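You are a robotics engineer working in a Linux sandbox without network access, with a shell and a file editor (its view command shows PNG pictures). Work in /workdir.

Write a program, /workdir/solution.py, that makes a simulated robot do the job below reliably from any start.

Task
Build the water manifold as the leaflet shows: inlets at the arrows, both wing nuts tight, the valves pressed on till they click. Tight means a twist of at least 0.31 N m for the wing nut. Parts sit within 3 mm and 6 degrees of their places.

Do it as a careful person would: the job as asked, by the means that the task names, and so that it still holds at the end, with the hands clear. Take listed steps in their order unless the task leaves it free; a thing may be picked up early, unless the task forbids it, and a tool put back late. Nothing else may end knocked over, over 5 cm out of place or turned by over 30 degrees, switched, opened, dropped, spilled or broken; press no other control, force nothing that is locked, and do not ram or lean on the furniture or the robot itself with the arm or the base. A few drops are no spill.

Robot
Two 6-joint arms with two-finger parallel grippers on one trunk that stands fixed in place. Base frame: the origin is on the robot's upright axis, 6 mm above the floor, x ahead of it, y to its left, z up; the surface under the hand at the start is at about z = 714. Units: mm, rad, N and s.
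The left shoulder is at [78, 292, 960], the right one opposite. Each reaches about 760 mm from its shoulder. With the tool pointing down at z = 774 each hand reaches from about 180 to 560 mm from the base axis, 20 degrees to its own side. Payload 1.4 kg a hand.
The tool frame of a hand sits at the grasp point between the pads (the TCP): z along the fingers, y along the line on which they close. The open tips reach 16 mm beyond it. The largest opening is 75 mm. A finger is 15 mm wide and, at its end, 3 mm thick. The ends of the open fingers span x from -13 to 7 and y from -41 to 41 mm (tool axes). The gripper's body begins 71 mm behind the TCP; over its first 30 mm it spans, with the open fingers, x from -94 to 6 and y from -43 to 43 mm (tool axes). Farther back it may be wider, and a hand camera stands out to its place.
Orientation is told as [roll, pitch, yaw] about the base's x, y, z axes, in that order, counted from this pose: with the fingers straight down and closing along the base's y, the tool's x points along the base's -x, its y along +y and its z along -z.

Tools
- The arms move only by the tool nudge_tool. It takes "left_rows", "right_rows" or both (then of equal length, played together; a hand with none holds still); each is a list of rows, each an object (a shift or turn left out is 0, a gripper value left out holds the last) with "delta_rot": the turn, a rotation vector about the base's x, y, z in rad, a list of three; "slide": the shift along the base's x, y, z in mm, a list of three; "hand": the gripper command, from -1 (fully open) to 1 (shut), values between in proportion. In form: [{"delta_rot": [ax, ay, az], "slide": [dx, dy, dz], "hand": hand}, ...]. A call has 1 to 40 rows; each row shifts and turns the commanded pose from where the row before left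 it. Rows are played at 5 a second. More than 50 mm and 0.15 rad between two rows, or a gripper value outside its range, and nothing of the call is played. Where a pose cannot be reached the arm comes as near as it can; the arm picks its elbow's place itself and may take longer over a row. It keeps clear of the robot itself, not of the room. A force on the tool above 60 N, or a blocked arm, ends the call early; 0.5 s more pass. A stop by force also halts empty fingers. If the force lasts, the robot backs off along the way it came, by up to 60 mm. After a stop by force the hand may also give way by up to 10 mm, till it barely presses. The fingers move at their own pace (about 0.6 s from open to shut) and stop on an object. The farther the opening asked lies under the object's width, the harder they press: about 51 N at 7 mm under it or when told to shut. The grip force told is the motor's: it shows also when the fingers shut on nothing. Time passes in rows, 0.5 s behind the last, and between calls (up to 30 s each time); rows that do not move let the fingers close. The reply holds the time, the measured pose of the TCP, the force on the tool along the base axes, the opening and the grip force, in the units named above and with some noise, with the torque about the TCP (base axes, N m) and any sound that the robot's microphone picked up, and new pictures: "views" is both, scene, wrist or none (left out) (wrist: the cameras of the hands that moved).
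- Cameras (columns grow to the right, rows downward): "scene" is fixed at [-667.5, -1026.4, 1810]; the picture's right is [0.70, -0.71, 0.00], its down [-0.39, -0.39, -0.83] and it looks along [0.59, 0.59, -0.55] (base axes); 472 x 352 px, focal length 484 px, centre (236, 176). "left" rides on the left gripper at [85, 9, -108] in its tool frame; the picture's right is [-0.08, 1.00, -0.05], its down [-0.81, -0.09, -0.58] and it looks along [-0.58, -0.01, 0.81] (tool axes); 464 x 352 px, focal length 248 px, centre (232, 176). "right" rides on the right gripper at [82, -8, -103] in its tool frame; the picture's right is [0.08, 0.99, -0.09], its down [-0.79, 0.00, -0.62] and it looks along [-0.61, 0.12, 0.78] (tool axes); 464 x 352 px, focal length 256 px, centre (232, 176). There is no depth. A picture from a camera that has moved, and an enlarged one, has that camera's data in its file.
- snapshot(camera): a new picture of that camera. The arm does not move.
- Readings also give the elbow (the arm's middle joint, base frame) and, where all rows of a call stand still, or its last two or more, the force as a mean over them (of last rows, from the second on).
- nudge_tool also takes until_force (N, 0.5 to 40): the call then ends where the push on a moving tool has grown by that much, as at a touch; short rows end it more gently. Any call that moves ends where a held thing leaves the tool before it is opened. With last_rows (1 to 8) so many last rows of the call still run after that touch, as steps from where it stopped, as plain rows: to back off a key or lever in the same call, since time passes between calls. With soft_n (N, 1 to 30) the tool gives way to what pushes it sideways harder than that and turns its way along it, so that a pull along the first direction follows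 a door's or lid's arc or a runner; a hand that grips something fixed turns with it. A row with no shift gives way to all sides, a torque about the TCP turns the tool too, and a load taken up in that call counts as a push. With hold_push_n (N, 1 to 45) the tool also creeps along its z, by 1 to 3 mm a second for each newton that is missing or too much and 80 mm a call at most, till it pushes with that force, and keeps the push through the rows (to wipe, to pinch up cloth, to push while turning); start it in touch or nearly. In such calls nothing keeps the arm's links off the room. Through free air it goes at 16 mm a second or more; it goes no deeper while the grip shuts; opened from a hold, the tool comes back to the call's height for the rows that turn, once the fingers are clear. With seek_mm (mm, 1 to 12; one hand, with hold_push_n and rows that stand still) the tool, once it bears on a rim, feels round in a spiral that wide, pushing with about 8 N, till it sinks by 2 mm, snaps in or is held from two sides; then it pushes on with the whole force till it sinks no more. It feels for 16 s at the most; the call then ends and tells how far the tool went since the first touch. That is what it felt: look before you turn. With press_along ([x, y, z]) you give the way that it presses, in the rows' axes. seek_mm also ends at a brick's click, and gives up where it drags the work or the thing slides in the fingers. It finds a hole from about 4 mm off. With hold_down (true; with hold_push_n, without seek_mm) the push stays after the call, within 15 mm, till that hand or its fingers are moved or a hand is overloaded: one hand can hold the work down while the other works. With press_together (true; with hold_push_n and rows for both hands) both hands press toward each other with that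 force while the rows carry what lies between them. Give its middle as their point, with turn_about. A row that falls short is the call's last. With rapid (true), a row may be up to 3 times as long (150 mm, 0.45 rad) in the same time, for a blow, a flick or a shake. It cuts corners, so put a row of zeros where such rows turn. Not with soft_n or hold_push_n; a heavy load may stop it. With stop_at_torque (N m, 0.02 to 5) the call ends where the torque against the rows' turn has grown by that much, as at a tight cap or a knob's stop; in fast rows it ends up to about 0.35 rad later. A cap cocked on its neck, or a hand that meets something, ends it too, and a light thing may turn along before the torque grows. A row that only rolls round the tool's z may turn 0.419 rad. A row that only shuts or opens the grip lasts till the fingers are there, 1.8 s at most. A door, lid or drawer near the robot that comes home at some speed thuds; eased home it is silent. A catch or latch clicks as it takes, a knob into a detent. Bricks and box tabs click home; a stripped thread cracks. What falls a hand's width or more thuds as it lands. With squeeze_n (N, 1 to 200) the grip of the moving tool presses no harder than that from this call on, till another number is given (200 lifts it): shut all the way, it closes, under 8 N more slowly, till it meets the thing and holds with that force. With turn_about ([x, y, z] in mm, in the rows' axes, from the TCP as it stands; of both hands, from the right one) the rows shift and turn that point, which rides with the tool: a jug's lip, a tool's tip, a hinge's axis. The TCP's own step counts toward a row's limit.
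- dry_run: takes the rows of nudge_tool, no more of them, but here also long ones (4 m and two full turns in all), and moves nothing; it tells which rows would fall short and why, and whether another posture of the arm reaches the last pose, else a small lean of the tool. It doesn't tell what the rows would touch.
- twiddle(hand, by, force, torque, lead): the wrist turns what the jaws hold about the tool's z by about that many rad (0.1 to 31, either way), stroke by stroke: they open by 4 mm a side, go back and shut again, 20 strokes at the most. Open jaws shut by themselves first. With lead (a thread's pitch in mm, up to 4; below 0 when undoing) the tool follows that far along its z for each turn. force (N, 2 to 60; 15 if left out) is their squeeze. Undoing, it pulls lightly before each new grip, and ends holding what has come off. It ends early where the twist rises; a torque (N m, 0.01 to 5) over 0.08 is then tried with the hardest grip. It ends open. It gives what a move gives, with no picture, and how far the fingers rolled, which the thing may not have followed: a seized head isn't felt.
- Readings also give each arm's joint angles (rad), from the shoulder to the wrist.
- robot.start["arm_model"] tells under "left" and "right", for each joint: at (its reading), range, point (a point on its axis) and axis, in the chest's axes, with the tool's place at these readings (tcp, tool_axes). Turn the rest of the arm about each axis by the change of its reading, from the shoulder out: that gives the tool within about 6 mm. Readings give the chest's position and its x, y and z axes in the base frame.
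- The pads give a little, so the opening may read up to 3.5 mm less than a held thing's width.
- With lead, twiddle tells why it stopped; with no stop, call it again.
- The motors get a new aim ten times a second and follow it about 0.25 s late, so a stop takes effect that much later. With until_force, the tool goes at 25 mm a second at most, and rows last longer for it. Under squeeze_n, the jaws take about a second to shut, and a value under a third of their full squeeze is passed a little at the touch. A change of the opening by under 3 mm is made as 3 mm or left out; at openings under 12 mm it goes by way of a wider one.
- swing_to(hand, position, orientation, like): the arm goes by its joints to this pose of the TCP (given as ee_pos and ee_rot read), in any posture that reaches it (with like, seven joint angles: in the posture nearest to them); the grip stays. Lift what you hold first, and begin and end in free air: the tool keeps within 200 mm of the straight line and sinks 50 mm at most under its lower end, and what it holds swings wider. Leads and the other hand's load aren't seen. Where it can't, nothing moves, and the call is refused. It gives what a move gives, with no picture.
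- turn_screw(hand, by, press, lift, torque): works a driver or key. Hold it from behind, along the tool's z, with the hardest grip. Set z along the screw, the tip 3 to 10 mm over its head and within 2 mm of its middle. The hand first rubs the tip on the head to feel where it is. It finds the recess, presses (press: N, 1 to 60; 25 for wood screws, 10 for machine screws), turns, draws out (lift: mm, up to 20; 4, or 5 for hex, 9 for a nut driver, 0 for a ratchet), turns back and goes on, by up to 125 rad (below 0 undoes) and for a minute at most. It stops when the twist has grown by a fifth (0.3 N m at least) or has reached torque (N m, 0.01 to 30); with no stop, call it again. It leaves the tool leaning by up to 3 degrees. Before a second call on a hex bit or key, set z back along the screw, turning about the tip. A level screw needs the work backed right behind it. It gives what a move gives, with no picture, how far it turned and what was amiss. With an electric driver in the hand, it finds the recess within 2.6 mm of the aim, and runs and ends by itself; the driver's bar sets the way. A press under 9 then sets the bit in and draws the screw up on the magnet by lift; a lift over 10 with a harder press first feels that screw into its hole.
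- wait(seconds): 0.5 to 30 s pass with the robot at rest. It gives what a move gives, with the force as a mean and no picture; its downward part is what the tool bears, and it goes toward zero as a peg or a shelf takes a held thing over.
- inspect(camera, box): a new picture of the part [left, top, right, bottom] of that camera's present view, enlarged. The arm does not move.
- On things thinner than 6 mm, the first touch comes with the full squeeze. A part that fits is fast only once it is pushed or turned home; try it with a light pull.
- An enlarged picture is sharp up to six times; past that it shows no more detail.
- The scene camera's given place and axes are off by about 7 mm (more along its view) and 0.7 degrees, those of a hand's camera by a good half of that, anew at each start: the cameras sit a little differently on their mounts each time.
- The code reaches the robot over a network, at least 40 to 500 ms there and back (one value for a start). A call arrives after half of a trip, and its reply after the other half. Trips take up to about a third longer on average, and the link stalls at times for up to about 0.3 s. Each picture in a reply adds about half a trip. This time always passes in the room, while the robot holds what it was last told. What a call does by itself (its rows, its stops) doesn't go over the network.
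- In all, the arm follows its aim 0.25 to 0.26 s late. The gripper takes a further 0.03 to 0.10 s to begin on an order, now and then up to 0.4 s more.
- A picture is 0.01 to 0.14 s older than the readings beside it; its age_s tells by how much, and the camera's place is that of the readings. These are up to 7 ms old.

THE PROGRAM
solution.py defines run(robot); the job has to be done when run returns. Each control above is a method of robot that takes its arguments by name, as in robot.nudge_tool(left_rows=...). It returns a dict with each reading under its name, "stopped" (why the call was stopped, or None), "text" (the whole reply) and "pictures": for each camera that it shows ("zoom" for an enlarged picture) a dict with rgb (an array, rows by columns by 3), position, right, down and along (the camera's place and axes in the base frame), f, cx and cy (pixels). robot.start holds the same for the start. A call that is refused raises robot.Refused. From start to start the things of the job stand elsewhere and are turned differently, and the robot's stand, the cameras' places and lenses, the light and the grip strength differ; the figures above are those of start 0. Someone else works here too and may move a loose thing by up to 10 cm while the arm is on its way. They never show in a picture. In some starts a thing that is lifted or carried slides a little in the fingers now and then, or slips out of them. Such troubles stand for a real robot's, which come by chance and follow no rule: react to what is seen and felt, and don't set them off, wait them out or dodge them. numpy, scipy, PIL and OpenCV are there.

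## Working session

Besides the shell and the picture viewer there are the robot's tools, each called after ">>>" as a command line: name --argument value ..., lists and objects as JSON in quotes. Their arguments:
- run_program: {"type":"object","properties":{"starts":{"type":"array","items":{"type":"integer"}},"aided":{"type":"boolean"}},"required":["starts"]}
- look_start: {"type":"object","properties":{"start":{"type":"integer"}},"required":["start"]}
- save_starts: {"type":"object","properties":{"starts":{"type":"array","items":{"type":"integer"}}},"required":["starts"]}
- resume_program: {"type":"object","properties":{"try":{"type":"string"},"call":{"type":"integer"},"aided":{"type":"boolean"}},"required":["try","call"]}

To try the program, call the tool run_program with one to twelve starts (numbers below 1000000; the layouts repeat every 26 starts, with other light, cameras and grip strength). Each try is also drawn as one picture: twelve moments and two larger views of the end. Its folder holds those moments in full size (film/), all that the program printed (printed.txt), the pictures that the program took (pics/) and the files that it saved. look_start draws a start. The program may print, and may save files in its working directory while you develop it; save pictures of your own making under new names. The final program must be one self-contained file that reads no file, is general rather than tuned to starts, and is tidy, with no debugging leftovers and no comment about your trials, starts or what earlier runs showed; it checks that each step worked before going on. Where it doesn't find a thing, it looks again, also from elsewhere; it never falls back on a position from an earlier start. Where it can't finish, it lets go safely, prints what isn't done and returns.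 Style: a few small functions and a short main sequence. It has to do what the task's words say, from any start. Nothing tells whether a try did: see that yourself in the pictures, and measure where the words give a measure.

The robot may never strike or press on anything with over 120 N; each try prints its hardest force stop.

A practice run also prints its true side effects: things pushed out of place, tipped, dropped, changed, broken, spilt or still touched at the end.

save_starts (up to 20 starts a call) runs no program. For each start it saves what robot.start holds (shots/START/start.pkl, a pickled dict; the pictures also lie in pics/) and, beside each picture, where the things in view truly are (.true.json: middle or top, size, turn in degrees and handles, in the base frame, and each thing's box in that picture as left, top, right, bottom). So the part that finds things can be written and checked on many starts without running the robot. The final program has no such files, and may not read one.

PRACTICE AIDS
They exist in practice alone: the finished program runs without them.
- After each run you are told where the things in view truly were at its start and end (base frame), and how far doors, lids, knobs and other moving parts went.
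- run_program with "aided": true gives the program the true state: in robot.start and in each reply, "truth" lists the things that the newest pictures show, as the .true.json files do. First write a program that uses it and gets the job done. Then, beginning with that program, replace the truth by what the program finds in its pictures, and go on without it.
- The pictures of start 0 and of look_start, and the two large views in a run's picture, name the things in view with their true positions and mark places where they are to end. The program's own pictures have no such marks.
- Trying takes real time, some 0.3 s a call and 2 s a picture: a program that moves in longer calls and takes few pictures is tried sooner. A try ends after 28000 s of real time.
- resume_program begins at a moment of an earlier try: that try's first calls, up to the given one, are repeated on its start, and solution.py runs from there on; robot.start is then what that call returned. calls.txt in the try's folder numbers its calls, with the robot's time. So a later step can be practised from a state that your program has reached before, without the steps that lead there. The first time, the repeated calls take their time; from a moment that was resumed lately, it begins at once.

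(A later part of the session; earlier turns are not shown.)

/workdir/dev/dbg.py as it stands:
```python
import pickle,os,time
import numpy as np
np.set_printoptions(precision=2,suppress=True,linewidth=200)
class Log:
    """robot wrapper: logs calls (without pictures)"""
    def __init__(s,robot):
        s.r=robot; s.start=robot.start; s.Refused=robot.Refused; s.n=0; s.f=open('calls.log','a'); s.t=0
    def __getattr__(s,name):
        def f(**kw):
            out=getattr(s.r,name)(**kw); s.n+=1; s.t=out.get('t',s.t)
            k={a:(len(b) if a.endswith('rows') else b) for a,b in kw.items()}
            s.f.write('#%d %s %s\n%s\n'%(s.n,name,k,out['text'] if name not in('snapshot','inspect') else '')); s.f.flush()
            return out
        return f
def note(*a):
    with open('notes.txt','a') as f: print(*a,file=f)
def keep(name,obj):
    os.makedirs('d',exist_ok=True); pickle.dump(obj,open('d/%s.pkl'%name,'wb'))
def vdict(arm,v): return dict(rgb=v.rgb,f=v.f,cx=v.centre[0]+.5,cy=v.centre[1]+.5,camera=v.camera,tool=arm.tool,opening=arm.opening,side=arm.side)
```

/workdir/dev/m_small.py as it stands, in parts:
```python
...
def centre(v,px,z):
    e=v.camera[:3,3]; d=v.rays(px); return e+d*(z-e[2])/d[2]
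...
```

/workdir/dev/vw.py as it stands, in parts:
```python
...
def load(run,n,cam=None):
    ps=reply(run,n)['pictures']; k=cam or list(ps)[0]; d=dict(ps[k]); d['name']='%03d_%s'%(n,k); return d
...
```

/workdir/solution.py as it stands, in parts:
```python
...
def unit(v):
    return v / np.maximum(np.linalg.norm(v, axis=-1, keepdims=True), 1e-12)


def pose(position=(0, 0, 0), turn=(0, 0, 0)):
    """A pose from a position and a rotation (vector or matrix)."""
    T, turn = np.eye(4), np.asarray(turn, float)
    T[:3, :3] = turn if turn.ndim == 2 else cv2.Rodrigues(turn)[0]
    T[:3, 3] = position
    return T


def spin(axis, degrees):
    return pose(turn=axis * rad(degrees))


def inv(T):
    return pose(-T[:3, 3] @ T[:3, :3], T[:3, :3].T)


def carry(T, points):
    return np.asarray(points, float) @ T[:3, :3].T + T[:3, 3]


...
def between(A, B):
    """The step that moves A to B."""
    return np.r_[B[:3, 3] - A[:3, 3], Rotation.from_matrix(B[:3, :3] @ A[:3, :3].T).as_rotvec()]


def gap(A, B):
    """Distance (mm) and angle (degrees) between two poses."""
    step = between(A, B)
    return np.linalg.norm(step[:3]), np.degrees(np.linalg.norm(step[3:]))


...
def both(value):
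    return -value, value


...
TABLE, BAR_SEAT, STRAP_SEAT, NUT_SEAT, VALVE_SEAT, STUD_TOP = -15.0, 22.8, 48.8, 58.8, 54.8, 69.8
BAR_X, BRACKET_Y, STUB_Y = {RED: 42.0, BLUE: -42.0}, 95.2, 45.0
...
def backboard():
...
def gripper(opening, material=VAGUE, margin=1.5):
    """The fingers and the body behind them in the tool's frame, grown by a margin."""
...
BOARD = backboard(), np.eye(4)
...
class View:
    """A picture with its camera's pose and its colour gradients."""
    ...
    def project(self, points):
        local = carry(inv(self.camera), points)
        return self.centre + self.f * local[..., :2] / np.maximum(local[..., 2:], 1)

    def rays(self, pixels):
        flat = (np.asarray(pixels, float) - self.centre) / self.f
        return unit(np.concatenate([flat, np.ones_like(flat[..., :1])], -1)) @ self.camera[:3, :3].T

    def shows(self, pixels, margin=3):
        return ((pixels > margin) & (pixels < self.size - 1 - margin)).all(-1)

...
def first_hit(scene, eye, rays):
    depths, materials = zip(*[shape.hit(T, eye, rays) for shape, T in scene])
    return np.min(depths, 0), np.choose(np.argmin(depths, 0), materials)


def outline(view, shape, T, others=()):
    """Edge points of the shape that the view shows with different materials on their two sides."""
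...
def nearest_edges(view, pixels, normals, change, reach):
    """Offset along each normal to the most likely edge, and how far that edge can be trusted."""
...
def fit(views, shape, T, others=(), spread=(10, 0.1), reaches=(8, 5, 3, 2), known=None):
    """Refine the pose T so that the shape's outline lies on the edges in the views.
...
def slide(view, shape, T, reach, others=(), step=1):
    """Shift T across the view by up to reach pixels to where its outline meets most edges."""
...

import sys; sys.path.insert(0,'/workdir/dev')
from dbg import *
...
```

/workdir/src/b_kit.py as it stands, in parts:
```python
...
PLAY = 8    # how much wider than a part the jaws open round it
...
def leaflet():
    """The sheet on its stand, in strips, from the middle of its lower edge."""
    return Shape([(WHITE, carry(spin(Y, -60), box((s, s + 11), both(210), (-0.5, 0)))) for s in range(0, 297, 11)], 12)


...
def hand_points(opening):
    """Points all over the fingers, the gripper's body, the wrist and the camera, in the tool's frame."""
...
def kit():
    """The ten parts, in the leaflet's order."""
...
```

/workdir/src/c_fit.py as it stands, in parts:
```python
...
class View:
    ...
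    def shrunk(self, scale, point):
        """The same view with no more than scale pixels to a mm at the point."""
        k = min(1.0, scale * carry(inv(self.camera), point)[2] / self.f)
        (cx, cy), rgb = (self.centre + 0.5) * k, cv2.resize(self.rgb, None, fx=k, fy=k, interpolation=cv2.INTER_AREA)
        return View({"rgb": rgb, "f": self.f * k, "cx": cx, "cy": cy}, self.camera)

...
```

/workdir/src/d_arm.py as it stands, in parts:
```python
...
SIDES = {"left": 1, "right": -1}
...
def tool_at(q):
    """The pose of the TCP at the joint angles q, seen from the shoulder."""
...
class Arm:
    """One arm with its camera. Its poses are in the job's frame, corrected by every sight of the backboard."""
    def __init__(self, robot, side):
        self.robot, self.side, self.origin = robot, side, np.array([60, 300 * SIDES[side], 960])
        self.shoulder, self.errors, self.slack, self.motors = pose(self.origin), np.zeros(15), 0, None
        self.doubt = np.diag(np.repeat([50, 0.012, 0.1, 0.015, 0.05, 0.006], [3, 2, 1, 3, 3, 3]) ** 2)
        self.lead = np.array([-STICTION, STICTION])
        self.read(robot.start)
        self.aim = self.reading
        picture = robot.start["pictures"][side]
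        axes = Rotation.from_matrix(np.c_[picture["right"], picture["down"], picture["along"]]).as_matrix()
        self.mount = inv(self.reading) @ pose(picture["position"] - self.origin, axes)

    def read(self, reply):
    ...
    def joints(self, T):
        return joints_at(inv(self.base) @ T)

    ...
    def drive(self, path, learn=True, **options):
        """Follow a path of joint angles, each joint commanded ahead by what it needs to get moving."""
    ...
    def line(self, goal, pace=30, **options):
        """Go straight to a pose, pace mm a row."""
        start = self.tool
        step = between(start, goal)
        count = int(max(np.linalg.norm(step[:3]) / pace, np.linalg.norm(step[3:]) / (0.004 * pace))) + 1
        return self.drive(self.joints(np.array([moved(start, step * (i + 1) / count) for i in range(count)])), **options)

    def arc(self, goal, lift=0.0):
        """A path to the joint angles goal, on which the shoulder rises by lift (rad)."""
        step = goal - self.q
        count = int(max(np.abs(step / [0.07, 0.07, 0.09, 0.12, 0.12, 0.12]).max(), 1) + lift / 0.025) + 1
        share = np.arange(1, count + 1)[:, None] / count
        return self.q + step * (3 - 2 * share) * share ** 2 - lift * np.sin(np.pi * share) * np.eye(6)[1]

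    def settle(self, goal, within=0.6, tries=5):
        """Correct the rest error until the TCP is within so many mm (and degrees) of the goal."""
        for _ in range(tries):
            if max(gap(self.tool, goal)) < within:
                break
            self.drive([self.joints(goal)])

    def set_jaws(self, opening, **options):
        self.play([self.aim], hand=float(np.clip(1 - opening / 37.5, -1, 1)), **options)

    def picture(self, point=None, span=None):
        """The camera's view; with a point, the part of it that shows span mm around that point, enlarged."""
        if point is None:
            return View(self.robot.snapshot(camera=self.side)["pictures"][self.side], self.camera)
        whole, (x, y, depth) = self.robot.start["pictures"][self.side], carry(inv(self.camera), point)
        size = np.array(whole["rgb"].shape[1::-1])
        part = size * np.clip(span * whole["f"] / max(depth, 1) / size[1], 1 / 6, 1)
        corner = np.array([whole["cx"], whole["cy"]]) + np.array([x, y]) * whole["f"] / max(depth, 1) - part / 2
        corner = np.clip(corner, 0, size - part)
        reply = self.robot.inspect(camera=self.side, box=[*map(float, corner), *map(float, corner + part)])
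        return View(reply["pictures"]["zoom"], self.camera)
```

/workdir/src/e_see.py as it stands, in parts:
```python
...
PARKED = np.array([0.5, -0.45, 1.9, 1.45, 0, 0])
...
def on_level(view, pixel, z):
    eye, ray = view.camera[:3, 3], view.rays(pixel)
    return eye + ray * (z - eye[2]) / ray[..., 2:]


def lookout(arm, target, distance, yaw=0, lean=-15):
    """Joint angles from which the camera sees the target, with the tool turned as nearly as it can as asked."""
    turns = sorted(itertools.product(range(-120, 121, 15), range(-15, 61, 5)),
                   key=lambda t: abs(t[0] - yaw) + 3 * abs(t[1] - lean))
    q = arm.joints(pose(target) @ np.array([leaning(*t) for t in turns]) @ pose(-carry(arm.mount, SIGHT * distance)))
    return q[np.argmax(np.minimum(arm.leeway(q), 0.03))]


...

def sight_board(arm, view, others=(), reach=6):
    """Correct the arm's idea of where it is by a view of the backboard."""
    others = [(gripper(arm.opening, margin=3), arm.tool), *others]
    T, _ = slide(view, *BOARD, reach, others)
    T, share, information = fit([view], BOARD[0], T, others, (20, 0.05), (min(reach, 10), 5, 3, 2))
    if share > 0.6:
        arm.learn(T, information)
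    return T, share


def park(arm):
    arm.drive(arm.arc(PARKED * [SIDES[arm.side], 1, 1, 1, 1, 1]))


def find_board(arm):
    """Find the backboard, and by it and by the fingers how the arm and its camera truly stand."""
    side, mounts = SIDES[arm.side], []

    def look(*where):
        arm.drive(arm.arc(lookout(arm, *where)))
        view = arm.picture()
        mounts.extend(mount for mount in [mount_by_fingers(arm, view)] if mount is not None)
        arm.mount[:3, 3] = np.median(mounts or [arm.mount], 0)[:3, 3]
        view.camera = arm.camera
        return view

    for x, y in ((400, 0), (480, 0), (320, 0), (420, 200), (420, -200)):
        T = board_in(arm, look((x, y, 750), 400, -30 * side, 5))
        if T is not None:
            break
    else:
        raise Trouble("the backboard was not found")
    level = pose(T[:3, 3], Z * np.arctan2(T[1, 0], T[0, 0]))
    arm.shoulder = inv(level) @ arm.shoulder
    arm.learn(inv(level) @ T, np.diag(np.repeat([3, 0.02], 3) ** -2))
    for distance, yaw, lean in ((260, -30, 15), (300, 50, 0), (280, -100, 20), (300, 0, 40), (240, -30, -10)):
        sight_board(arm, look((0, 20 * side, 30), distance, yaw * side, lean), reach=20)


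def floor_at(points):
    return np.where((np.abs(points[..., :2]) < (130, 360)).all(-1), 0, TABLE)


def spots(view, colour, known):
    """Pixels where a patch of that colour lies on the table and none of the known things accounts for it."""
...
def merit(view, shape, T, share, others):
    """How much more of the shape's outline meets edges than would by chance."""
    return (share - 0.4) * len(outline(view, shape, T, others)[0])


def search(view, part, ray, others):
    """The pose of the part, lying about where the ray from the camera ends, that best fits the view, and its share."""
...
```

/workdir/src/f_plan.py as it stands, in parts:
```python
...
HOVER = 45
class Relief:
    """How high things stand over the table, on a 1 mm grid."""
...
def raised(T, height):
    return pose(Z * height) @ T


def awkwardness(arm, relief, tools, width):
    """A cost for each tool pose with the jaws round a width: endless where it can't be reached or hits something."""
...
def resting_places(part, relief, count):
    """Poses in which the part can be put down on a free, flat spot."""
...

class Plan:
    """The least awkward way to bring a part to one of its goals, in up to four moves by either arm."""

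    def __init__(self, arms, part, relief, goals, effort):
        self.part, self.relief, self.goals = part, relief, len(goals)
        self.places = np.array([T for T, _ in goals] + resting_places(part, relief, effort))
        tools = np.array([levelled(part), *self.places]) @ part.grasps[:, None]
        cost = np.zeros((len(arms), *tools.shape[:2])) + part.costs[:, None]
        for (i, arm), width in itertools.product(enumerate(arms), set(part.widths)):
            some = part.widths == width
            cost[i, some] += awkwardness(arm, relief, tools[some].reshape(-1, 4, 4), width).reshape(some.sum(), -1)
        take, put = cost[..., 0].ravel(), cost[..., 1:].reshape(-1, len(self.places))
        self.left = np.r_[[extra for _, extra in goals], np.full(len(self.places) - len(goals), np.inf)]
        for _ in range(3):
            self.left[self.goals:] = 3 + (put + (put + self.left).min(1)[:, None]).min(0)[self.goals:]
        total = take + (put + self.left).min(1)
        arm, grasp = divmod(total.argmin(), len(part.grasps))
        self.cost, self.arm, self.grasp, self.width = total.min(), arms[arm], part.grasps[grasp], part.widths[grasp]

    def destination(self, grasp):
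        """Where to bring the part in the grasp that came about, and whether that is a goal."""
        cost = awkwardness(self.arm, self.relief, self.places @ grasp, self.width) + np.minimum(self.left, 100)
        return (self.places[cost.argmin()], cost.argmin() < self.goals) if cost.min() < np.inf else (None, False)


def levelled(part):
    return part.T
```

```bash
cd /workdir && python3 - <<'EOF'
p='/workdir/src/d_arm.py'; s=open(p).read()
s=s.replace('''        self.mount = inv(self.reading)''','''        self.lens = View(picture, np.eye(4))
        self.mount = inv(self.reading)''')
old=s[s.index('        whole, (x, y, depth)'):s.index("        reply = self.robot.inspect")]
s=s.replace(old,'''        point, size = carry(inv(self.camera), point), self.lens.size
        part = size * np.clip(span * self.lens.f / max(point[2], 1) / size[1], 1 / 6, 1)
        corner = np.clip(self.lens.project(point) - part / 2, 0, size - part)
''')
open(p,'w').write(s)
p='/workdir/src/f_plan.py'; s=open(p).read()
s=s[:s.index("class Plan:")]+'''class Plan:
    """The least awkward way to bring a part to one of its goals, in up to four moves by either arm."""

    def __init__(self, arms, part, relief, goals, effort):
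        self.arms, self.part, self.relief, self.goals = arms, part, relief, len(goals)
        self.places = np.array([T for T, _ in goals] + resting_places(part, relief, effort))
        self.left = np.r_[[extra for _, extra in goals], np.full(len(self.places) - len(goals), np.inf)]
        cost = self.costs(self.places)
        for _ in range(4):
            self.onward = (cost + self.left).min(2)
            self.left[self.goals:] = 3 + (cost + self.onward[..., None]).min((0, 1))[self.goals:]

    def costs(self, places):
        """The cost of each arm's holding the part in each grasp at each of the places."""
        part = self.part
        cost = np.zeros((len(self.arms), len(part.grasps), len(places))) + part.costs[:, None]
        for (i, arm), width in itertools.product(enumerate(self.arms), set(part.widths)):
            some = part.widths == width
            tools = (places @ part.grasps[some, None]).reshape(-1, 4, 4)
            cost[i, some] += awkwardness(arm, self.relief, tools, width).reshape(-1, len(places))
        return cost

    def grasp(self):
        """The arm, grasp and width with which to take the part from where it lies, or None."""
        T = levelled(self.part)
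        away = [np.abs(arm.joints(T @ self.part.grasps) - arm.q).max(1) for arm in self.arms]
        total = self.costs(T[None])[..., 0] + self.onward + np.minimum(away, 0.5)
        arm, index = np.unravel_index(total.argmin(), total.shape)
        self.cost = total.min()
        if total.min() < np.inf:
            return self.arms[arm], inv(self.part.T) @ T @ self.part.grasps[index], self.part.widths[index]

    def destination(self, arm, grasp, width):
        """Where to bring the part in the grasp that came about, and whether that is a goal."""
        cost = awkwardness(arm, self.relief, self.places @ grasp, width) + np.minimum(self.left, 100)
        return (self.places[cost.argmin()], cost.argmin() < self.goals) if cost.min() < np.inf else (None, False)


def levelled(part):
    """The part's pose; for a lying wing nut, the one with its wings level."""
    if part.name != "wing nut" or abs(part.T[2, 2]) > 0.7:
        return part.T
    return part.T @ pose(turn=Z * -np.arctan(part.T[2, 0] / part.T[2, 1]))
'''
open(p,'w').write(s)
p='/workdir/src/e_see.py'; s=open(p).read()
s=s.replace('''    for distance, yaw, lean in ((260, -30, 15), (300, 50, 0), (280, -100, 20), (300, 0, 40), (240, -30, -10)):
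        sight_board(arm, look((0, 20 * side, 30), distance, yaw * side, lean), reach=20)
''','''    for distance, yaw, lean in ((300, -30, 15), (260, -30, -10), (300, 50, 0), (280, -100, 20), (300, 0, 40)):
        sight_board(arm, look((0, 20 * side, 30), distance, yaw * side, lean))
''')
old=s[s.index("def sight_board("):s.index("def park(")]
s=s.replace(old,'''def sight_board(arm, view, others=()):
    """Correct the arm's idea of where it is, and the view's, by what the view shows of the backboard."""
    others = [(gripper(arm.opening, margin=2), arm.tool), *others]
    for reach in (0, 30):
        T, _ = slide(view, *BOARD, reach, others, 2)
        T, share, information = fit([view], BOARD[0], T, others, (20, 0.05), (4 + reach / 3, 4, 3, 2))
        if share > 0.65 and merit(view, BOARD[0], T, share, others) > 40:
            arm.learn(T, information)
            view.camera = arm.camera
            return True
    return False


''')
open(p,'w').write(s)
EOF
cat > src/g_job.py <<'EOF'


# ---------------------------------------------------------------- keeping track of the parts

LOOKOUTS = ((-60, 290), (80, 300), (0, 200), (200, 330), (0, 460), (-150, 150), (0, 0))


class Trouble(Exception):
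    """The job can't be carried on."""


class Job:
    """The arms, and where everything is known to be."""

    def __init__(self, robot):
        self.arms, self.parts, self.leaflet = [Arm(robot, side) for side in SIDES], kit(), None
        self.busy = None

    def placed(self, but=None):
        return [(part.shape, part.T) for part in self.parts if part.T is not None and part is not but]

    def relief(self, but=None):
        return Relief([BOARD, self.leaflet, *self.placed(but)])

    def use(self, arm):
        """Get the other arm out of this one's way."""
        if self.busy not in (None, arm):
            self.travel(self.busy, parked(self.busy))
        self.busy = arm

    def travel(self, arm, goal, part=None, grasp=None):
        """Go to the joint angles goal over everything in the way, perhaps with a part in the hand."""
        self.use(arm)
        points, relief = hand_points(round(arm.opening)), self.relief(part)
        if part is not None:
            points = np.vstack([points, carry(inv(grasp), part.shape.points[::7])])
        for lift in np.arange(0, 0.75, 0.05):
            path = arm.arc(goal, lift)
            clearance = relief.clearance(np.array([arm.base @ tool_at(q) for q in (arm.q, *path)]), points, 20)
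            if clearance.min() > min(25, clearance[0] - 1, clearance[-1] - 1):
                break
        return arm.drive(path)


def find_leaflet(job, arm):
    """Where the leaflet stands behind the backboard."""
    arm.drive(arm.arc(lookout(arm, (170, 0, 0), 480, 0, 35)))
    view, sheet = arm.picture(), leaflet()
    sight_board(arm, view)
    hand = [(gripper(arm.opening, margin=2), arm.tool)]
    fits = [fit([view], sheet, pose((x, y, -10)), hand, (15, 0.03), (12, 8, 4, 2))[:2]
            for x in (150, 180) for y in range(-200, 201, 25)]
    job.leaflet = sheet, max(fits, key=lambda f: merit(view, sheet, *f, hand))[0]


def visible(view, part, T, others):
    """The share of the part, at the pose T, that the view shows."""
    points, eye = carry(T, part.shape.points[::7]), view.camera[:3, 3]
    depth, _ = first_hit(others, eye, unit(points - eye))
    return np.mean(view.shows(view.project(points)) & (depth > np.linalg.norm(points - eye, axis=1) - 2))


def refit(view, part, T, others):
    """The pose near T at which the view shows the part, or None."""
    middle, scale = carry(T, part.middle), 7 / np.sqrt(part.size)
    coarse, fine = view.shrunk(1.5 * scale, middle), view.shrunk(3 * scale, middle)
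    fits = []
    for start in (T, slide(coarse, part.shape, T, 14, others, 2)[0]):
        rough = fit([coarse], part.shape, start, others, (3, 0.1), (5, 3, 2))[0]
        fits.append(fit([fine], part.shape, rough, others, (3, 0.1), (4, 3, 2))[:2])
    T, share = max(fits, key=lambda f: f[1])
    return T if share > 0.6 else None


def examine(job, arm, part, T):
    """Take a close look at a part that should be at T. Returns its pose, or None if it isn't there."""
    view = arm.picture(carry(T, part.middle), 1.6 * part.size)
    return refit(view, part, T, [(gripper(arm.opening), arm.tool), BOARD, *job.placed(part)])


def grounded(part, T):
    """The pose T, moved onto the table or the job board if it is nearly there."""
    points = carry(T, part.shape.points)
    height = (points[:, 2] - floor_at(points)).min()
    return raised(T, -height) if abs(height) < 4 else T


def take_stock(job, arm):
    """Forget the loose parts that are no longer where the camera should see them, and look for all that are missing."""
    view = arm.picture()
    sight_board(arm, view, job.placed())
    hand = gripper(arm.opening, margin=2), arm.tool
    for part in job.parts:
        if part.T is not None and not part.fitted:
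            others = [hand, BOARD, *job.placed(part)]
            if visible(view, part, part.T, others) > 0.8 and refit(view, part, part.T, others) is None:
                part.T = None
    for name in ("red bar", "blue bar", "red valve", "blue valve", "strap", "wing nut"):
        tried = []
        while missing := [part for part in job.parts if part.name == name and part.T is None]:
            part, others = missing[0], [hand, BOARD, job.leaflet, *job.placed()]
            fresh = [s for s in spots(view, part.colour, others) if all(np.linalg.norm(s - t) > 5 for t in tried)]
            if not fresh or len(tried) > 4:
                break
            tried.append(fresh[0])
            close = arm.picture(on_level(view, fresh[0], 10), 60 + 1.3 * part.size)
            T, share = search(close, part, view.rays(fresh[0]), others)
            if share > 0.7 and visible(close, part, T, others) > 0.7:
                part.T = grounded(part, T)


def survey(job):
    """Look over the table until every part is accounted for."""
    for x, y in LOOKOUTS:
        for arm in sorted(job.arms, key=lambda arm: arm is not job.busy):
            if all(part.T is not None for part in job.parts):
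                return
            job.travel(arm, lookout(arm, (x, y * SIDES[arm.side], 0), 360))
            take_stock(job, arm)


# ---------------------------------------------------------------- taking and putting down

def roomy_opening(relief, part, grasp, width):
    """How far the jaws can well open round the part where it lies."""
    for opening in (width + 3 * PLAY, width + 2 * PLAY):
        points = hand_points(opening)
        if relief.clearance((part.T @ grasp)[None], points, 4)[0] > -0.5 and part.shape.clearance(inv(grasp), points).min() > 2:
            return opening
    return width + PLAY


def approach(job, plan):
    """Bring a hand over the part and see it from there. Returns the arm, grasp, width and seen pose, or None."""
    part, seen = plan.part, None
    for _ in range(4):
        choice = plan.grasp()
        if choice is None:
            return None
        arm, grasp, width = choice
        above = raised(part.T @ grasp, HOVER)
        if seen is not None and max(gap(arm.tool, above)) < 8:
            return arm, grasp, width, seen
        job.travel(arm, arm.joints(above))
        seen = examine(job, arm, part, part.T)
        part.T = None if seen is None else grounded(part, seen)
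        if seen is None:
            return None


def take(job, plan):
    """Pick the part up. Returns the arm, the grasp and its width, or None if that failed."""
    part, found = plan.part, approach(job, plan)
    if found is None:
        return None
    arm, grasp, width, seen = found
    arm.set_jaws(roomy_opening(plan.relief, part, grasp, width))
    for height, within in ((22, 1.2), (0, 0.7)):
        arm.line(raised(seen @ grasp, height), 6)
        arm.settle(raised(seen @ grasp, height), within, 2)
    grasp = inv(seen) @ arm.tool
    arm.set_jaws(0)
    held = abs(arm.opening - width + 1) < 4
    if not held:
        arm.set_jaws(width + PLAY)
    arm.line(raised(arm.tool, HOVER), 10)
    part.T = None
    return (arm, grasp, width) if held else None


def aim(job, arm, part, grasp):
    """See how the part sits in the hand and where the hand is. Returns the true grasp, or None if the part is gone."""
    sight_board(arm, arm.picture(), [(part.shape, arm.tool @ inv(grasp)), *job.placed(part)])
    seen = examine(job, arm, part, arm.tool @ inv(grasp))
    return None if seen is None else inv(seen) @ arm.tool


def let_go(job, arm, part, grasp, width):
    """Open the jaws, rise, and see where the part has stayed."""
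    part.T = arm.tool @ inv(grasp)
    arm.set_jaws(roomy_opening(job.relief(part), part, grasp, width))
    arm.line(raised(arm.tool, HOVER), 8)
    arm.set_jaws(75)
    sight_board(arm, arm.picture(), job.placed())
    seen = examine(job, arm, part, part.T)
    part.T = None if seen is None else grounded(part, seen)
EOF
python3 - <<'EOF'
p='/workdir/src/e_see.py'; s=open(p).read()
s=s.replace('''def park(arm):
    arm.drive(arm.arc(PARKED * [SIDES[arm.side], 1, 1, 1, 1, 1]))''','''def parked(arm):
    return PARKED * [SIDES[arm.side], 1, 1, 1, 1, 1]''')
open(p,'w').write(s)
EOF
cat > src/x_dbg.py <<'EOF'


# ---- development hooks
import sys; sys.path.insert(0,'/workdir/dev')
from dbg import *
RB=[None]; NP=[0]
def show(T): return None if T is None else '[%s]'%' '.join('%.1f'%x for x in np.r_[T[:3,3],Rotation.from_matrix(T[:3,:3]).as_euler('xyz',degrees=True)])
def diff(A,B): return None if B is None else '[%s]'%' '.join('%.1f'%x for x in between(A,B)*[1,1,1,57.3,57.3,57.3])
def say(*a): note('#%d t%.0f'%(RB[0].n,RB[0].t),*a)
def overlay(view,items,others,name):
    im=((view.rgb/255.)**.7*255).astype(np.uint8)
    for sh,T in items:
        idx,px,nm,ch=outline(view,sh,T,others)
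        if not len(idx): continue
        off,tr=nearest_edges(view,px,nm,ch,3)
        for p,o,t in zip(px,off,tr): cv2.circle(im,tuple(np.round(p*16).astype(int)),10,(0,255,0) if abs(o)<1.5 and t>0.2 else (255,0,255),-1,cv2.LINE_AA,4)
    NP[0]+=1; cv2.putText(im,'%d %s'%(RB[0].n,name),(3,12),0,0.45,(255,255,0),1); os.makedirs('o',exist_ok=True); cv2.imwrite('o/%04d_%04d.jpg'%(RB[0].n,NP[0]),im[...,::-1])
def hook(name,after):
    f=globals()[name]
    def g(*a,**k):
        r=f(*a,**k); after(r,*a,**k); return r
    globals()[name]=g
def vkeep(view,part,T,others,**k): keep('v%04d'%RB[0].n,dict(rgb=view.rgb,f=view.f,cx=view.centre[0]+.5,cy=view.centre[1]+.5,camera=view.camera,part=part.name,T=T,tool=others[0][1],opening=JOB[0].busy.opening,placed=[(p.name,p.T) for p in JOB[0].parts if p.T is not None and p is not part],**k))
def _search(r,view,part,ray,others):
    say('search',part.name,show(r[0]),'%.2f vis %.2f'%(r[1],visible(view,part,r[0],others))); overlay(view,[(part.shape,r[0])],others,'search %s %.2f'%(part.name,r[1])); vkeep(view,part,r[0],others,ray=ray)
def _refit(r,view,part,T,others):
    R=T if r is None else r; q=fit([view.shrunk(21/np.sqrt(part.size),carry(R,part.middle))],part.shape,R,others,(3,.1),(2,))[1]
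    if view.f>300 or r is None or 'bar' in part.name: say('refit',part.name,show(r),'d',diff(T,r),'%.2f'%q); overlay(view,[(part.shape,R)],others,'refit %s %.2f'%(part.name,q)); vkeep(view,part,T,others)
hook('search',_search); hook('refit',_refit)
hook('sight_board',lambda r,arm,view,others=():(r or say('sight failed'),overlay(view,[BOARD],[(gripper(arm.opening),arm.tool),*others],'board %s'%r)))
_learn=Arm.learn
def learn(self,seen,inf): say('sight',self.side,diff(np.eye(4),seen)); _learn(self,seen,inf)
Arm.learn=learn
JOB=[None]
def checkpoint(job,name):
    arms=[{k:v for k,v in a.__dict__.items() if k not in('robot',)} for a in job.arms]
    keep('cp_'+name,dict(arms=arms,parts=[(p.T,p.fitted) for p in job.parts],leaflet=job.leaflet[1],busy=job.arms.index(job.busy),n=RB[0].n)); say('CHECKPOINT',name)
def restore(rb,path):
    d=pickle.load(open(path,'rb')); job=Job.__new__(Job); job.parts=kit(); job.arms=[]
    for a in d['arms']: A=Arm.__new__(Arm); A.__dict__.update(a,robot=rb); job.arms.append(A)
    for p,(T,f) in zip(job.parts,d['parts']): p.T,p.fitted=T,f
    job.leaflet=leaflet(),d['leaflet']; job.busy=job.arms[d['busy']]; rb.n=d['n']; JOB[0]=job; return job
EOF
cat > src/x_t1.py <<'EOF'

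def goals_for(job,p):
    if 'bar' in p.name: G=[(pose((BAR_X[p.colour],0,BAR_SEAT))@spin(Z,90),0)]
    elif p.name=='strap': G=[(pose((0,y,STRAP_SEAT))@spin(Z,a),0) for y in both(BRACKET_Y) for a in(0,180)]
    elif 'nut' in p.name: G=[(pose((0,y,STUD_TOP))@spin(Z,a),0) for y in both(BRACKET_Y) for a in range(0,360,15)]
    else: G=[(pose((BAR_X[p.colour],y,VALVE_SEAT))@spin(Z,180),0) for y in both(STUB_Y)]
    return [g for g in G if all(np.linalg.norm(g[0][:2,3]-o.T[:2,3])>10 for o in job.parts if o.fitted and o.name==p.name)]
def fetch(job,p,G=None):
    for k in range(6):
        survey(job); plan=Plan(job.arms,p,job.relief(p),G or goals_for(job,p),150); h=take(job,plan); say('take',p.name,h and (h[0].side,show(h[1]),h[2],h[0].opening,h[0].force),plan.cost)
        if h is None: continue
        arm,grasp,width=h; g=aim(job,arm,p,grasp); grasp=grasp if g is None else g
        D,goal=plan.destination(arm,grasp,width); say('dest',show(D),goal)
        job.travel(arm,arm.joints(raised(D@grasp,HOVER)),p,grasp); g=aim(job,arm,p,grasp); grasp=grasp if g is None else g
        if goal: return arm,grasp,width,D
        arm.line(raised(D@grasp,8),8); arm.line(raised(D@grasp,-1.5),3,learn=False); say('down',diff(D@grasp,arm.tool),arm.force); let_go(job,arm,p,grasp,width)
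def over(job,arm,p,grasp,D,h):
    arm.line(raised(D@grasp,h),6); g=aim(job,arm,p,grasp); grasp=grasp if g is None else g
    arm.settle(raised(D@grasp,h),.6); say('over',diff(raised(D@grasp,h),arm.tool),arm.force); return grasp
def run(robot):
    RB[0]=rb=Log(robot); JOB[0]=job=Job(rb)
    for a in job.arms: a.drive(a.arc(parked(a)))
    for a in job.arms:
        find_board(a)
        if a.side=='left': find_leaflet(job,a); a.drive(a.arc(parked(a))); say('leaflet',show(job.leaflet[1]))
    job.busy=a; survey(job); checkpoint(job,'survey')
    for p in job.parts[:4]:
        arm,grasp,width,D=fetch(job,p); grasp=over(job,arm,p,grasp,D,29 if 'bar' in p.name else 25); checkpoint(job,'over%d'%job.parts.index(p))
        for h in(15,5,-2):
            arm.line(raised(D@grasp,h),2,learn=False); say('down',h,diff(D@grasp,arm.tool),arm.force)
        let_go(job,arm,p,grasp,width); p.fitted=True; say('placed',diff(D,p.T)); checkpoint(job,'part%d'%job.parts.index(p))
EOF
cat > mk.sh <<'EOF'
#!/bin/bash
# usage: mk.sh extra parts...  -> solution.py
cd /workdir/src; cat [a-w]_*.py "$@" > /workdir/solution.py; python3 -m py_compile /workdir/solution.py
EOF
cat > mo.py <<'EOF'
import sys,glob,cv2,numpy as np
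# mo.py run n1 n2 ... | a-b  -> pics/m.png
run=glob.glob('/workdir/runs/%s*'%sys.argv[1])[0]; fs=sorted(glob.glob(run+'/o/*.jpg')); ns=[]
for a in sys.argv[2:]: ns+=list(range(int(a.split('-')[0]),int(a.split('-')[-1])+1))
ims=[cv2.imread(f) for f in fs if int(f.split('/')[-1][:4]) in ns][:20]; cols=3 if len(ims)<=9 else 4
if cols==4: ims=[cv2.resize(i,(348,264),interpolation=cv2.INTER_AREA) for i in ims]
h,w=ims[0].shape[:2]; M=np.zeros((-(-len(ims)//cols)*h,min(cols,len(ims))*w,3),np.uint8)
for k,i in enumerate(ims): M[k//cols*h:,k%cols*w:][:h,:w]=cv2.resize(i,(w,h))
cv2.imwrite('/workdir/pics/m.png',M)
EOF
./mk.sh x_dbg.py x_t1.py
```

```text
(no output)
```

>>> run_program --starts '[0]'

```text
start 0: the program crashed; ended at 148 s after 69 calls; force stops 0; side effects: none; picture: runs/017_start0/film.png
truly, at the start (base frame, mm): red manifold bar middle [402.0, 173.0, 752.0], turned -178.0 degrees; blue manifold bar middle [415.0, -237.0, 752.0], turned -178.0 degrees; clamp strap middle [426.0, 224.0, 742.0], turned 89.0 degrees; clamp strap middle [455.0, -297.0, 742.0], turned 93.0 degrees; wing nut middle [288.0, 261.0, 736.0], turned -115.0 degrees; wing nut middle [318.0, -321.0, 736.0], turned -37.0 degrees; red valve middle [340.0, 351.0, 724.0], turned -89.0 degrees; red valve middle [457.0, 287.0, 739.0], turned 144.0 degrees; blue valve middle [472.0, -338.0, 756.0], turned -80.0 degrees; blue valve middle [583.0, -347.0, 724.0], turned -16.0 degrees; manifold backboard middle [409.0, -32.0, 763.0], turned -88.0 degrees; manifold job board middle [409.0, -32.0, 726.0], turned -88.0 degrees; work light middle [158.0, -712.0, 882.0], turned -42.0 degrees
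truly, at the end (base frame, mm): red manifold bar middle [402.0, 173.0, 752.0], turned -178.0 degrees; blue manifold bar middle [415.0, -237.0, 752.0], turned -178.0 degrees; clamp strap middle [426.0, 224.0, 742.0], turned 89.0 degrees; clamp strap middle [455.0, -297.0, 742.0], turned 93.0 degrees; wing nut middle [318.0, -321.0, 736.0], turned -37.0 degrees; red valve middle [340.0, 351.0, 724.0], turned -89.0 degrees; red valve middle [457.0, 287.0, 739.0], turned 144.0 degrees; blue valve middle [472.0, -338.0, 756.0], turned -80.0 degrees; blue valve middle [583.0, -347.0, 724.0], turned -16.0 degrees; manifold backboard middle [409.0, -32.0, 763.0], turned -88.0 degrees; manifold job board middle [409.0, -32.0, 726.0], turned -88.0 degrees; manifold leaflet middle [674.0, -54.0, 846.0], turned -89.0 degrees
truly, parts that move: work light battery release button slides from 0 (shut) to 3 (open) mm: -0 at the start, -0 to -0 on the way, -0 at the end
Traceback (most recent call last):
  File "solution.py", line 1064, in run
    job.busy=a; survey(job); checkpoint(job,'survey')
                             ~~~~~~~~~~^^^^^^^^^^^^^^
  File "solution.py", line 1033, in checkpoint
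    keep('cp_'+name,dict(arms=arms,parts=[(p.T,p.fitted) for p in job.parts],leaflet=job.leaflet[1],busy=job.arms.index(job.busy),n=RB[0].n)); say('CHECKPOINT',name)
    ~~~~^^^^^^^^^^^^^^^^^^^^^^^^^^^^^^^^^^^^^^^^^^^^^^^^^^^^^^^^^^^^^^^^^^^^^^^^^^^^^^^^^^^^^^^^^^^^^^^^^^^^^^^^^^^^^^^^^^^^^^^^^^^^^^^^^^^^^
  File "/workdir/dev/dbg.py", line 18, in keep
    os.makedirs('d',exist_ok=True); pickle.dump(obj,open('d/%s.pkl'%name,'wb'))
                                    ~~~~~~~~~~~^^^^^^^^^^^^^^^^^^^^^^^^^^^^^^^^
_pickle.PicklingError: Can't pickle <class '<run_path>.View'>: import of module '<run_path>' failed
```

```bash
cd /workdir && cat runs/017*/notes.txt | cut -c1-130; python3 - <<'EOF'
p='/workdir/src/x_dbg.py'; s=open(p).read()
s=s.replace("if k not in('robot',)} for a","if k not in('robot','lens')}|dict(lens=dict(rgb=a.lens.rgb,f=a.lens.f,cx=a.lens.centre[0]+.5,cy=a.lens.centre[1]+.5)) for a")
s=s.replace("A.__dict__.update(a,robot=rb);","A.__dict__.update(a,robot=rb,lens=View(a['lens'],np.eye(4)));")
open(p,'w').write(s)
EOF
./mk.sh x_dbg.py x_t1.py
```

```text
#4 t13 sight left [0.0 0.0 0.0 -2.4 -1.2 -0.0]
#6 t15 sight left [0.3 1.1 -0.6 -0.3 -0.4 0.0]
#8 t17 sight left [0.1 0.4 -0.6 0.0 0.0 0.0]
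#10 t22 sight left [0.3 1.4 -0.8 -0.0 -0.1 -0.0]
#12 t30 sight left [-1.3 -0.8 0.0 -0.1 0.1 -0.1]
#14 t36 sight left [1.4 -0.1 2.1 0.1 -0.3 0.1]
#16 t38 sight left [0.6 0.3 -0.1 -0.1 0.0 0.0]
#17 t49 leaflet [167.6 -31.2 -8.2 0.6 -0.2 -0.1]
#19 t53 sight right [0.0 0.0 0.0 -1.3 0.3 0.0]
#21 t55 sight right [-0.9 -0.0 -0.9 -0.2 0.0 -0.0]
#23 t58 sight right [-0.7 -0.9 0.5 -0.0 0.2 0.0]
#25 t62 sight right [3.1 0.0 -0.4 0.0 -0.7 -0.1]
#27 t70 sight right [-1.2 0.5 -0.3 0.1 0.2 0.2]
#29 t75 sight right [0.1 0.3 1.2 0.2 -0.0 -0.2]
#31 t80 sight right [-3.2 0.2 -1.3 -0.3 0.1 0.2]
#32 t80 search blue bar [94.6 -315.1 28.1 -84.7 -7.1 -6.4] 0.32 vis 0.53
#33 t80 search blue bar [-8.1 -206.5 1.6 -1.6 0.1 -0.1] 0.84 vis 0.65
#34 t80 search blue bar [140.5 -359.4 -5.8 -90.4 0.4 -0.4] 0.29 vis 0.22
#35 t80 search blue bar [58.4 -323.0 25.0 -84.7 12.2 -9.1] 0.25 vis 0.81
#36 t80 search blue valve [57.4 -309.4 2.5 0.3 -0.2 -172.4] 0.98 vis 1.00
#37 t80 search blue valve [32.1 -204.2 32.8 -115.3 26.1 77.8] 0.61 vis 0.37
#38 t80 search blue valve [173.7 -297.6 -2.3 -86.7 19.3 169.5] 0.91 vis 0.53
#39 t80 search strap [40.6 -265.8 5.3 -8.4 1.6 -178.9] 1.00 vis 1.00
#40 t80 search strap [-113.0 -275.8 1.0 95.4 -0.1 14.9] 0.15 vis 0.57
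#41 t80 search strap [1.1 -215.6 15.1 91.7 0.9 11.5] 0.28 vis 0.76
#42 t80 search strap [155.1 -323.2 -13.2 -0.4 -1.1 -48.9] 0.29 vis 0.45
#43 t80 search strap [-168.1 -240.2 -6.1 96.4 0.0 63.4] 0.14 vis 0.66
#44 t80 search wing nut [-93.5 -279.8 5.0 91.3 -4.2 -39.5] 0.88 vis 0.96
#45 t80 search wing nut [-5.7 -214.5 13.6 86.8 23.0 154.0] 0.31 vis 0.46
#46 t80 search wing nut [147.3 -333.2 -5.3 112.0 -7.7 113.5] 0.49 vis 1.00
#47 t80 search wing nut [-157.5 -238.4 -8.4 88.5 -17.8 -90.3] 0.09 vis 0.92
#48 t80 search wing nut [122.8 -192.3 4.9 88.2 2.1 -54.6] 0.35 vis 0.42
#51 t113 sight left [-0.7 -0.3 1.0 0.1 0.0 0.0]
#52 t113 search red bar [-8.1 205.5 2.3 -0.6 0.4 -0.2] 0.82 vis 1.00
#53 t113 search red valve [-27.7 387.1 -3.7 88.8 19.6 -97.9] 0.89 vis 1.00
#54 t113 search red valve [43.7 295.2 13.1 89.8 14.1 133.8] 0.86 vis 1.00
#55 t113 search strap [27.6 255.0 6.7 1.1 1.0 177.6] 0.98 vis 1.00
#56 t113 search wing nut [-102.0 293.2 4.4 90.3 -0.7 -116.7] 0.96 vis 0.94
#58 t125 sight left [0.2 0.4 0.1 0.1 0.1 0.1]
#61 t133 sight right [1.6 -0.3 -0.4 0.1 -0.1 -0.1]
#62 t133 search blue bar [-9.3 -206.5 2.6 -1.0 0.4 0.1] 0.85 vis 0.64
#63 t133 search blue bar [143.3 -338.3 -13.7 -89.2 8.4 2.5] 0.23 vis 0.70
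#64 t133 search blue bar [100.6 -212.1 1.0 -100.2 -10.2 -4.9] 0.41 vis 0.29
#65 t133 search blue valve [-41.9 -202.7 14.8 -80.9 -45.7 -98.7] 0.32 vis 0.84
#66 t133 search blue valve [172.6 -297.1 -2.4 -87.5 19.8 169.6] 0.82 vis 1.00
#68 t148 sight right [0.3 -1.4 0.9 -0.2 -0.0 -0.3]
#69 t148 search blue bar [-8.6 -205.7 2.4 -0.7 0.4 0.2] 0.75 vis 0.94
```

>>> run_program --starts '[0]'

```text
start 0: the program crashed; ended at 246 s after 146 calls; force stops 0; side effects: mf strap2 is still touched; picture: runs/018_start0/film.png
truly, at the start (base frame, mm): red manifold bar middle [402.0, 173.0, 752.0], turned -178.0 degrees; blue manifold bar middle [415.0, -237.0, 752.0], turned -178.0 degrees; clamp strap middle [426.0, 224.0, 742.0], turned 89.0 degrees; clamp strap middle [455.0, -297.0, 742.0], turned 93.0 degrees; wing nut middle [288.0, 261.0, 736.0], turned -115.0 degrees; wing nut middle [318.0, -321.0, 736.0], turned -37.0 degrees; red valve middle [340.0, 351.0, 724.0], turned -89.0 degrees; red valve middle [457.0, 287.0, 739.0], turned 144.0 degrees; blue valve middle [472.0, -338.0, 756.0], turned -80.0 degrees; blue valve middle [583.0, -347.0, 724.0], turned -16.0 degrees; manifold backboard middle [409.0, -32.0, 763.0], turned -88.0 degrees; manifold job board middle [409.0, -32.0, 726.0], turned -88.0 degrees; work light middle [158.0, -712.0, 882.0], turned -42.0 degrees
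truly, at the end (base frame, mm): red manifold bar middle [450.0, -22.0, 775.0], turned -88.0 degrees; blue manifold bar middle [366.0, -24.0, 775.0], turned -88.0 degrees; clamp strap middle [426.0, 224.0, 742.0], turned 89.0 degrees; clamp strap middle [461.0, -298.0, 792.0], turned 93.0 degrees; wing nut middle [320.0, -323.0, 736.0], turned -37.0 degrees; red valve middle [340.0, 351.0, 724.0], turned -89.0 degrees; red valve middle [457.0, 287.0, 739.0], turned 144.0 degrees; blue valve middle [471.0, -342.0, 756.0], turned -74.0 degrees; blue valve middle [583.0, -347.0, 724.0], turned -16.0 degrees; manifold backboard middle [409.0, -32.0, 763.0], turned -88.0 degrees; manifold job board middle [409.0, -32.0, 726.0], turned -88.0 degrees; manifold leaflet middle [674.0, -54.0, 846.0], turned -89.0 degrees
truly, parts that move: work light battery release button slides from 0 (shut) to 3 (open) mm: -0 at the start, -0 to -0 on the way, -0 at the end
Traceback (most recent call last):
  File "solution.py", line 1066, in run
    arm,grasp,width,D=fetch(job,p); grasp=over(job,arm,p,grasp,D,29 if 'bar' in p.name else 25); checkpoint(job,'over%d'%job.parts.index(p))
                      ~~~~~^^^^^^^
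  File "solution.py", line 1052, in fetch
    job.travel(arm,arm.joints(raised(D@grasp,HOVER)),p,grasp); g=aim(job,arm,p,grasp); grasp=grasp if g is None else g
                                     ~^~~~~~
ValueError: matmul: Input operand 0 does not have enough dimensions (has 0, gufunc core with signature (n?,k),(k,m?)->(n?,m?) requires 1)
```

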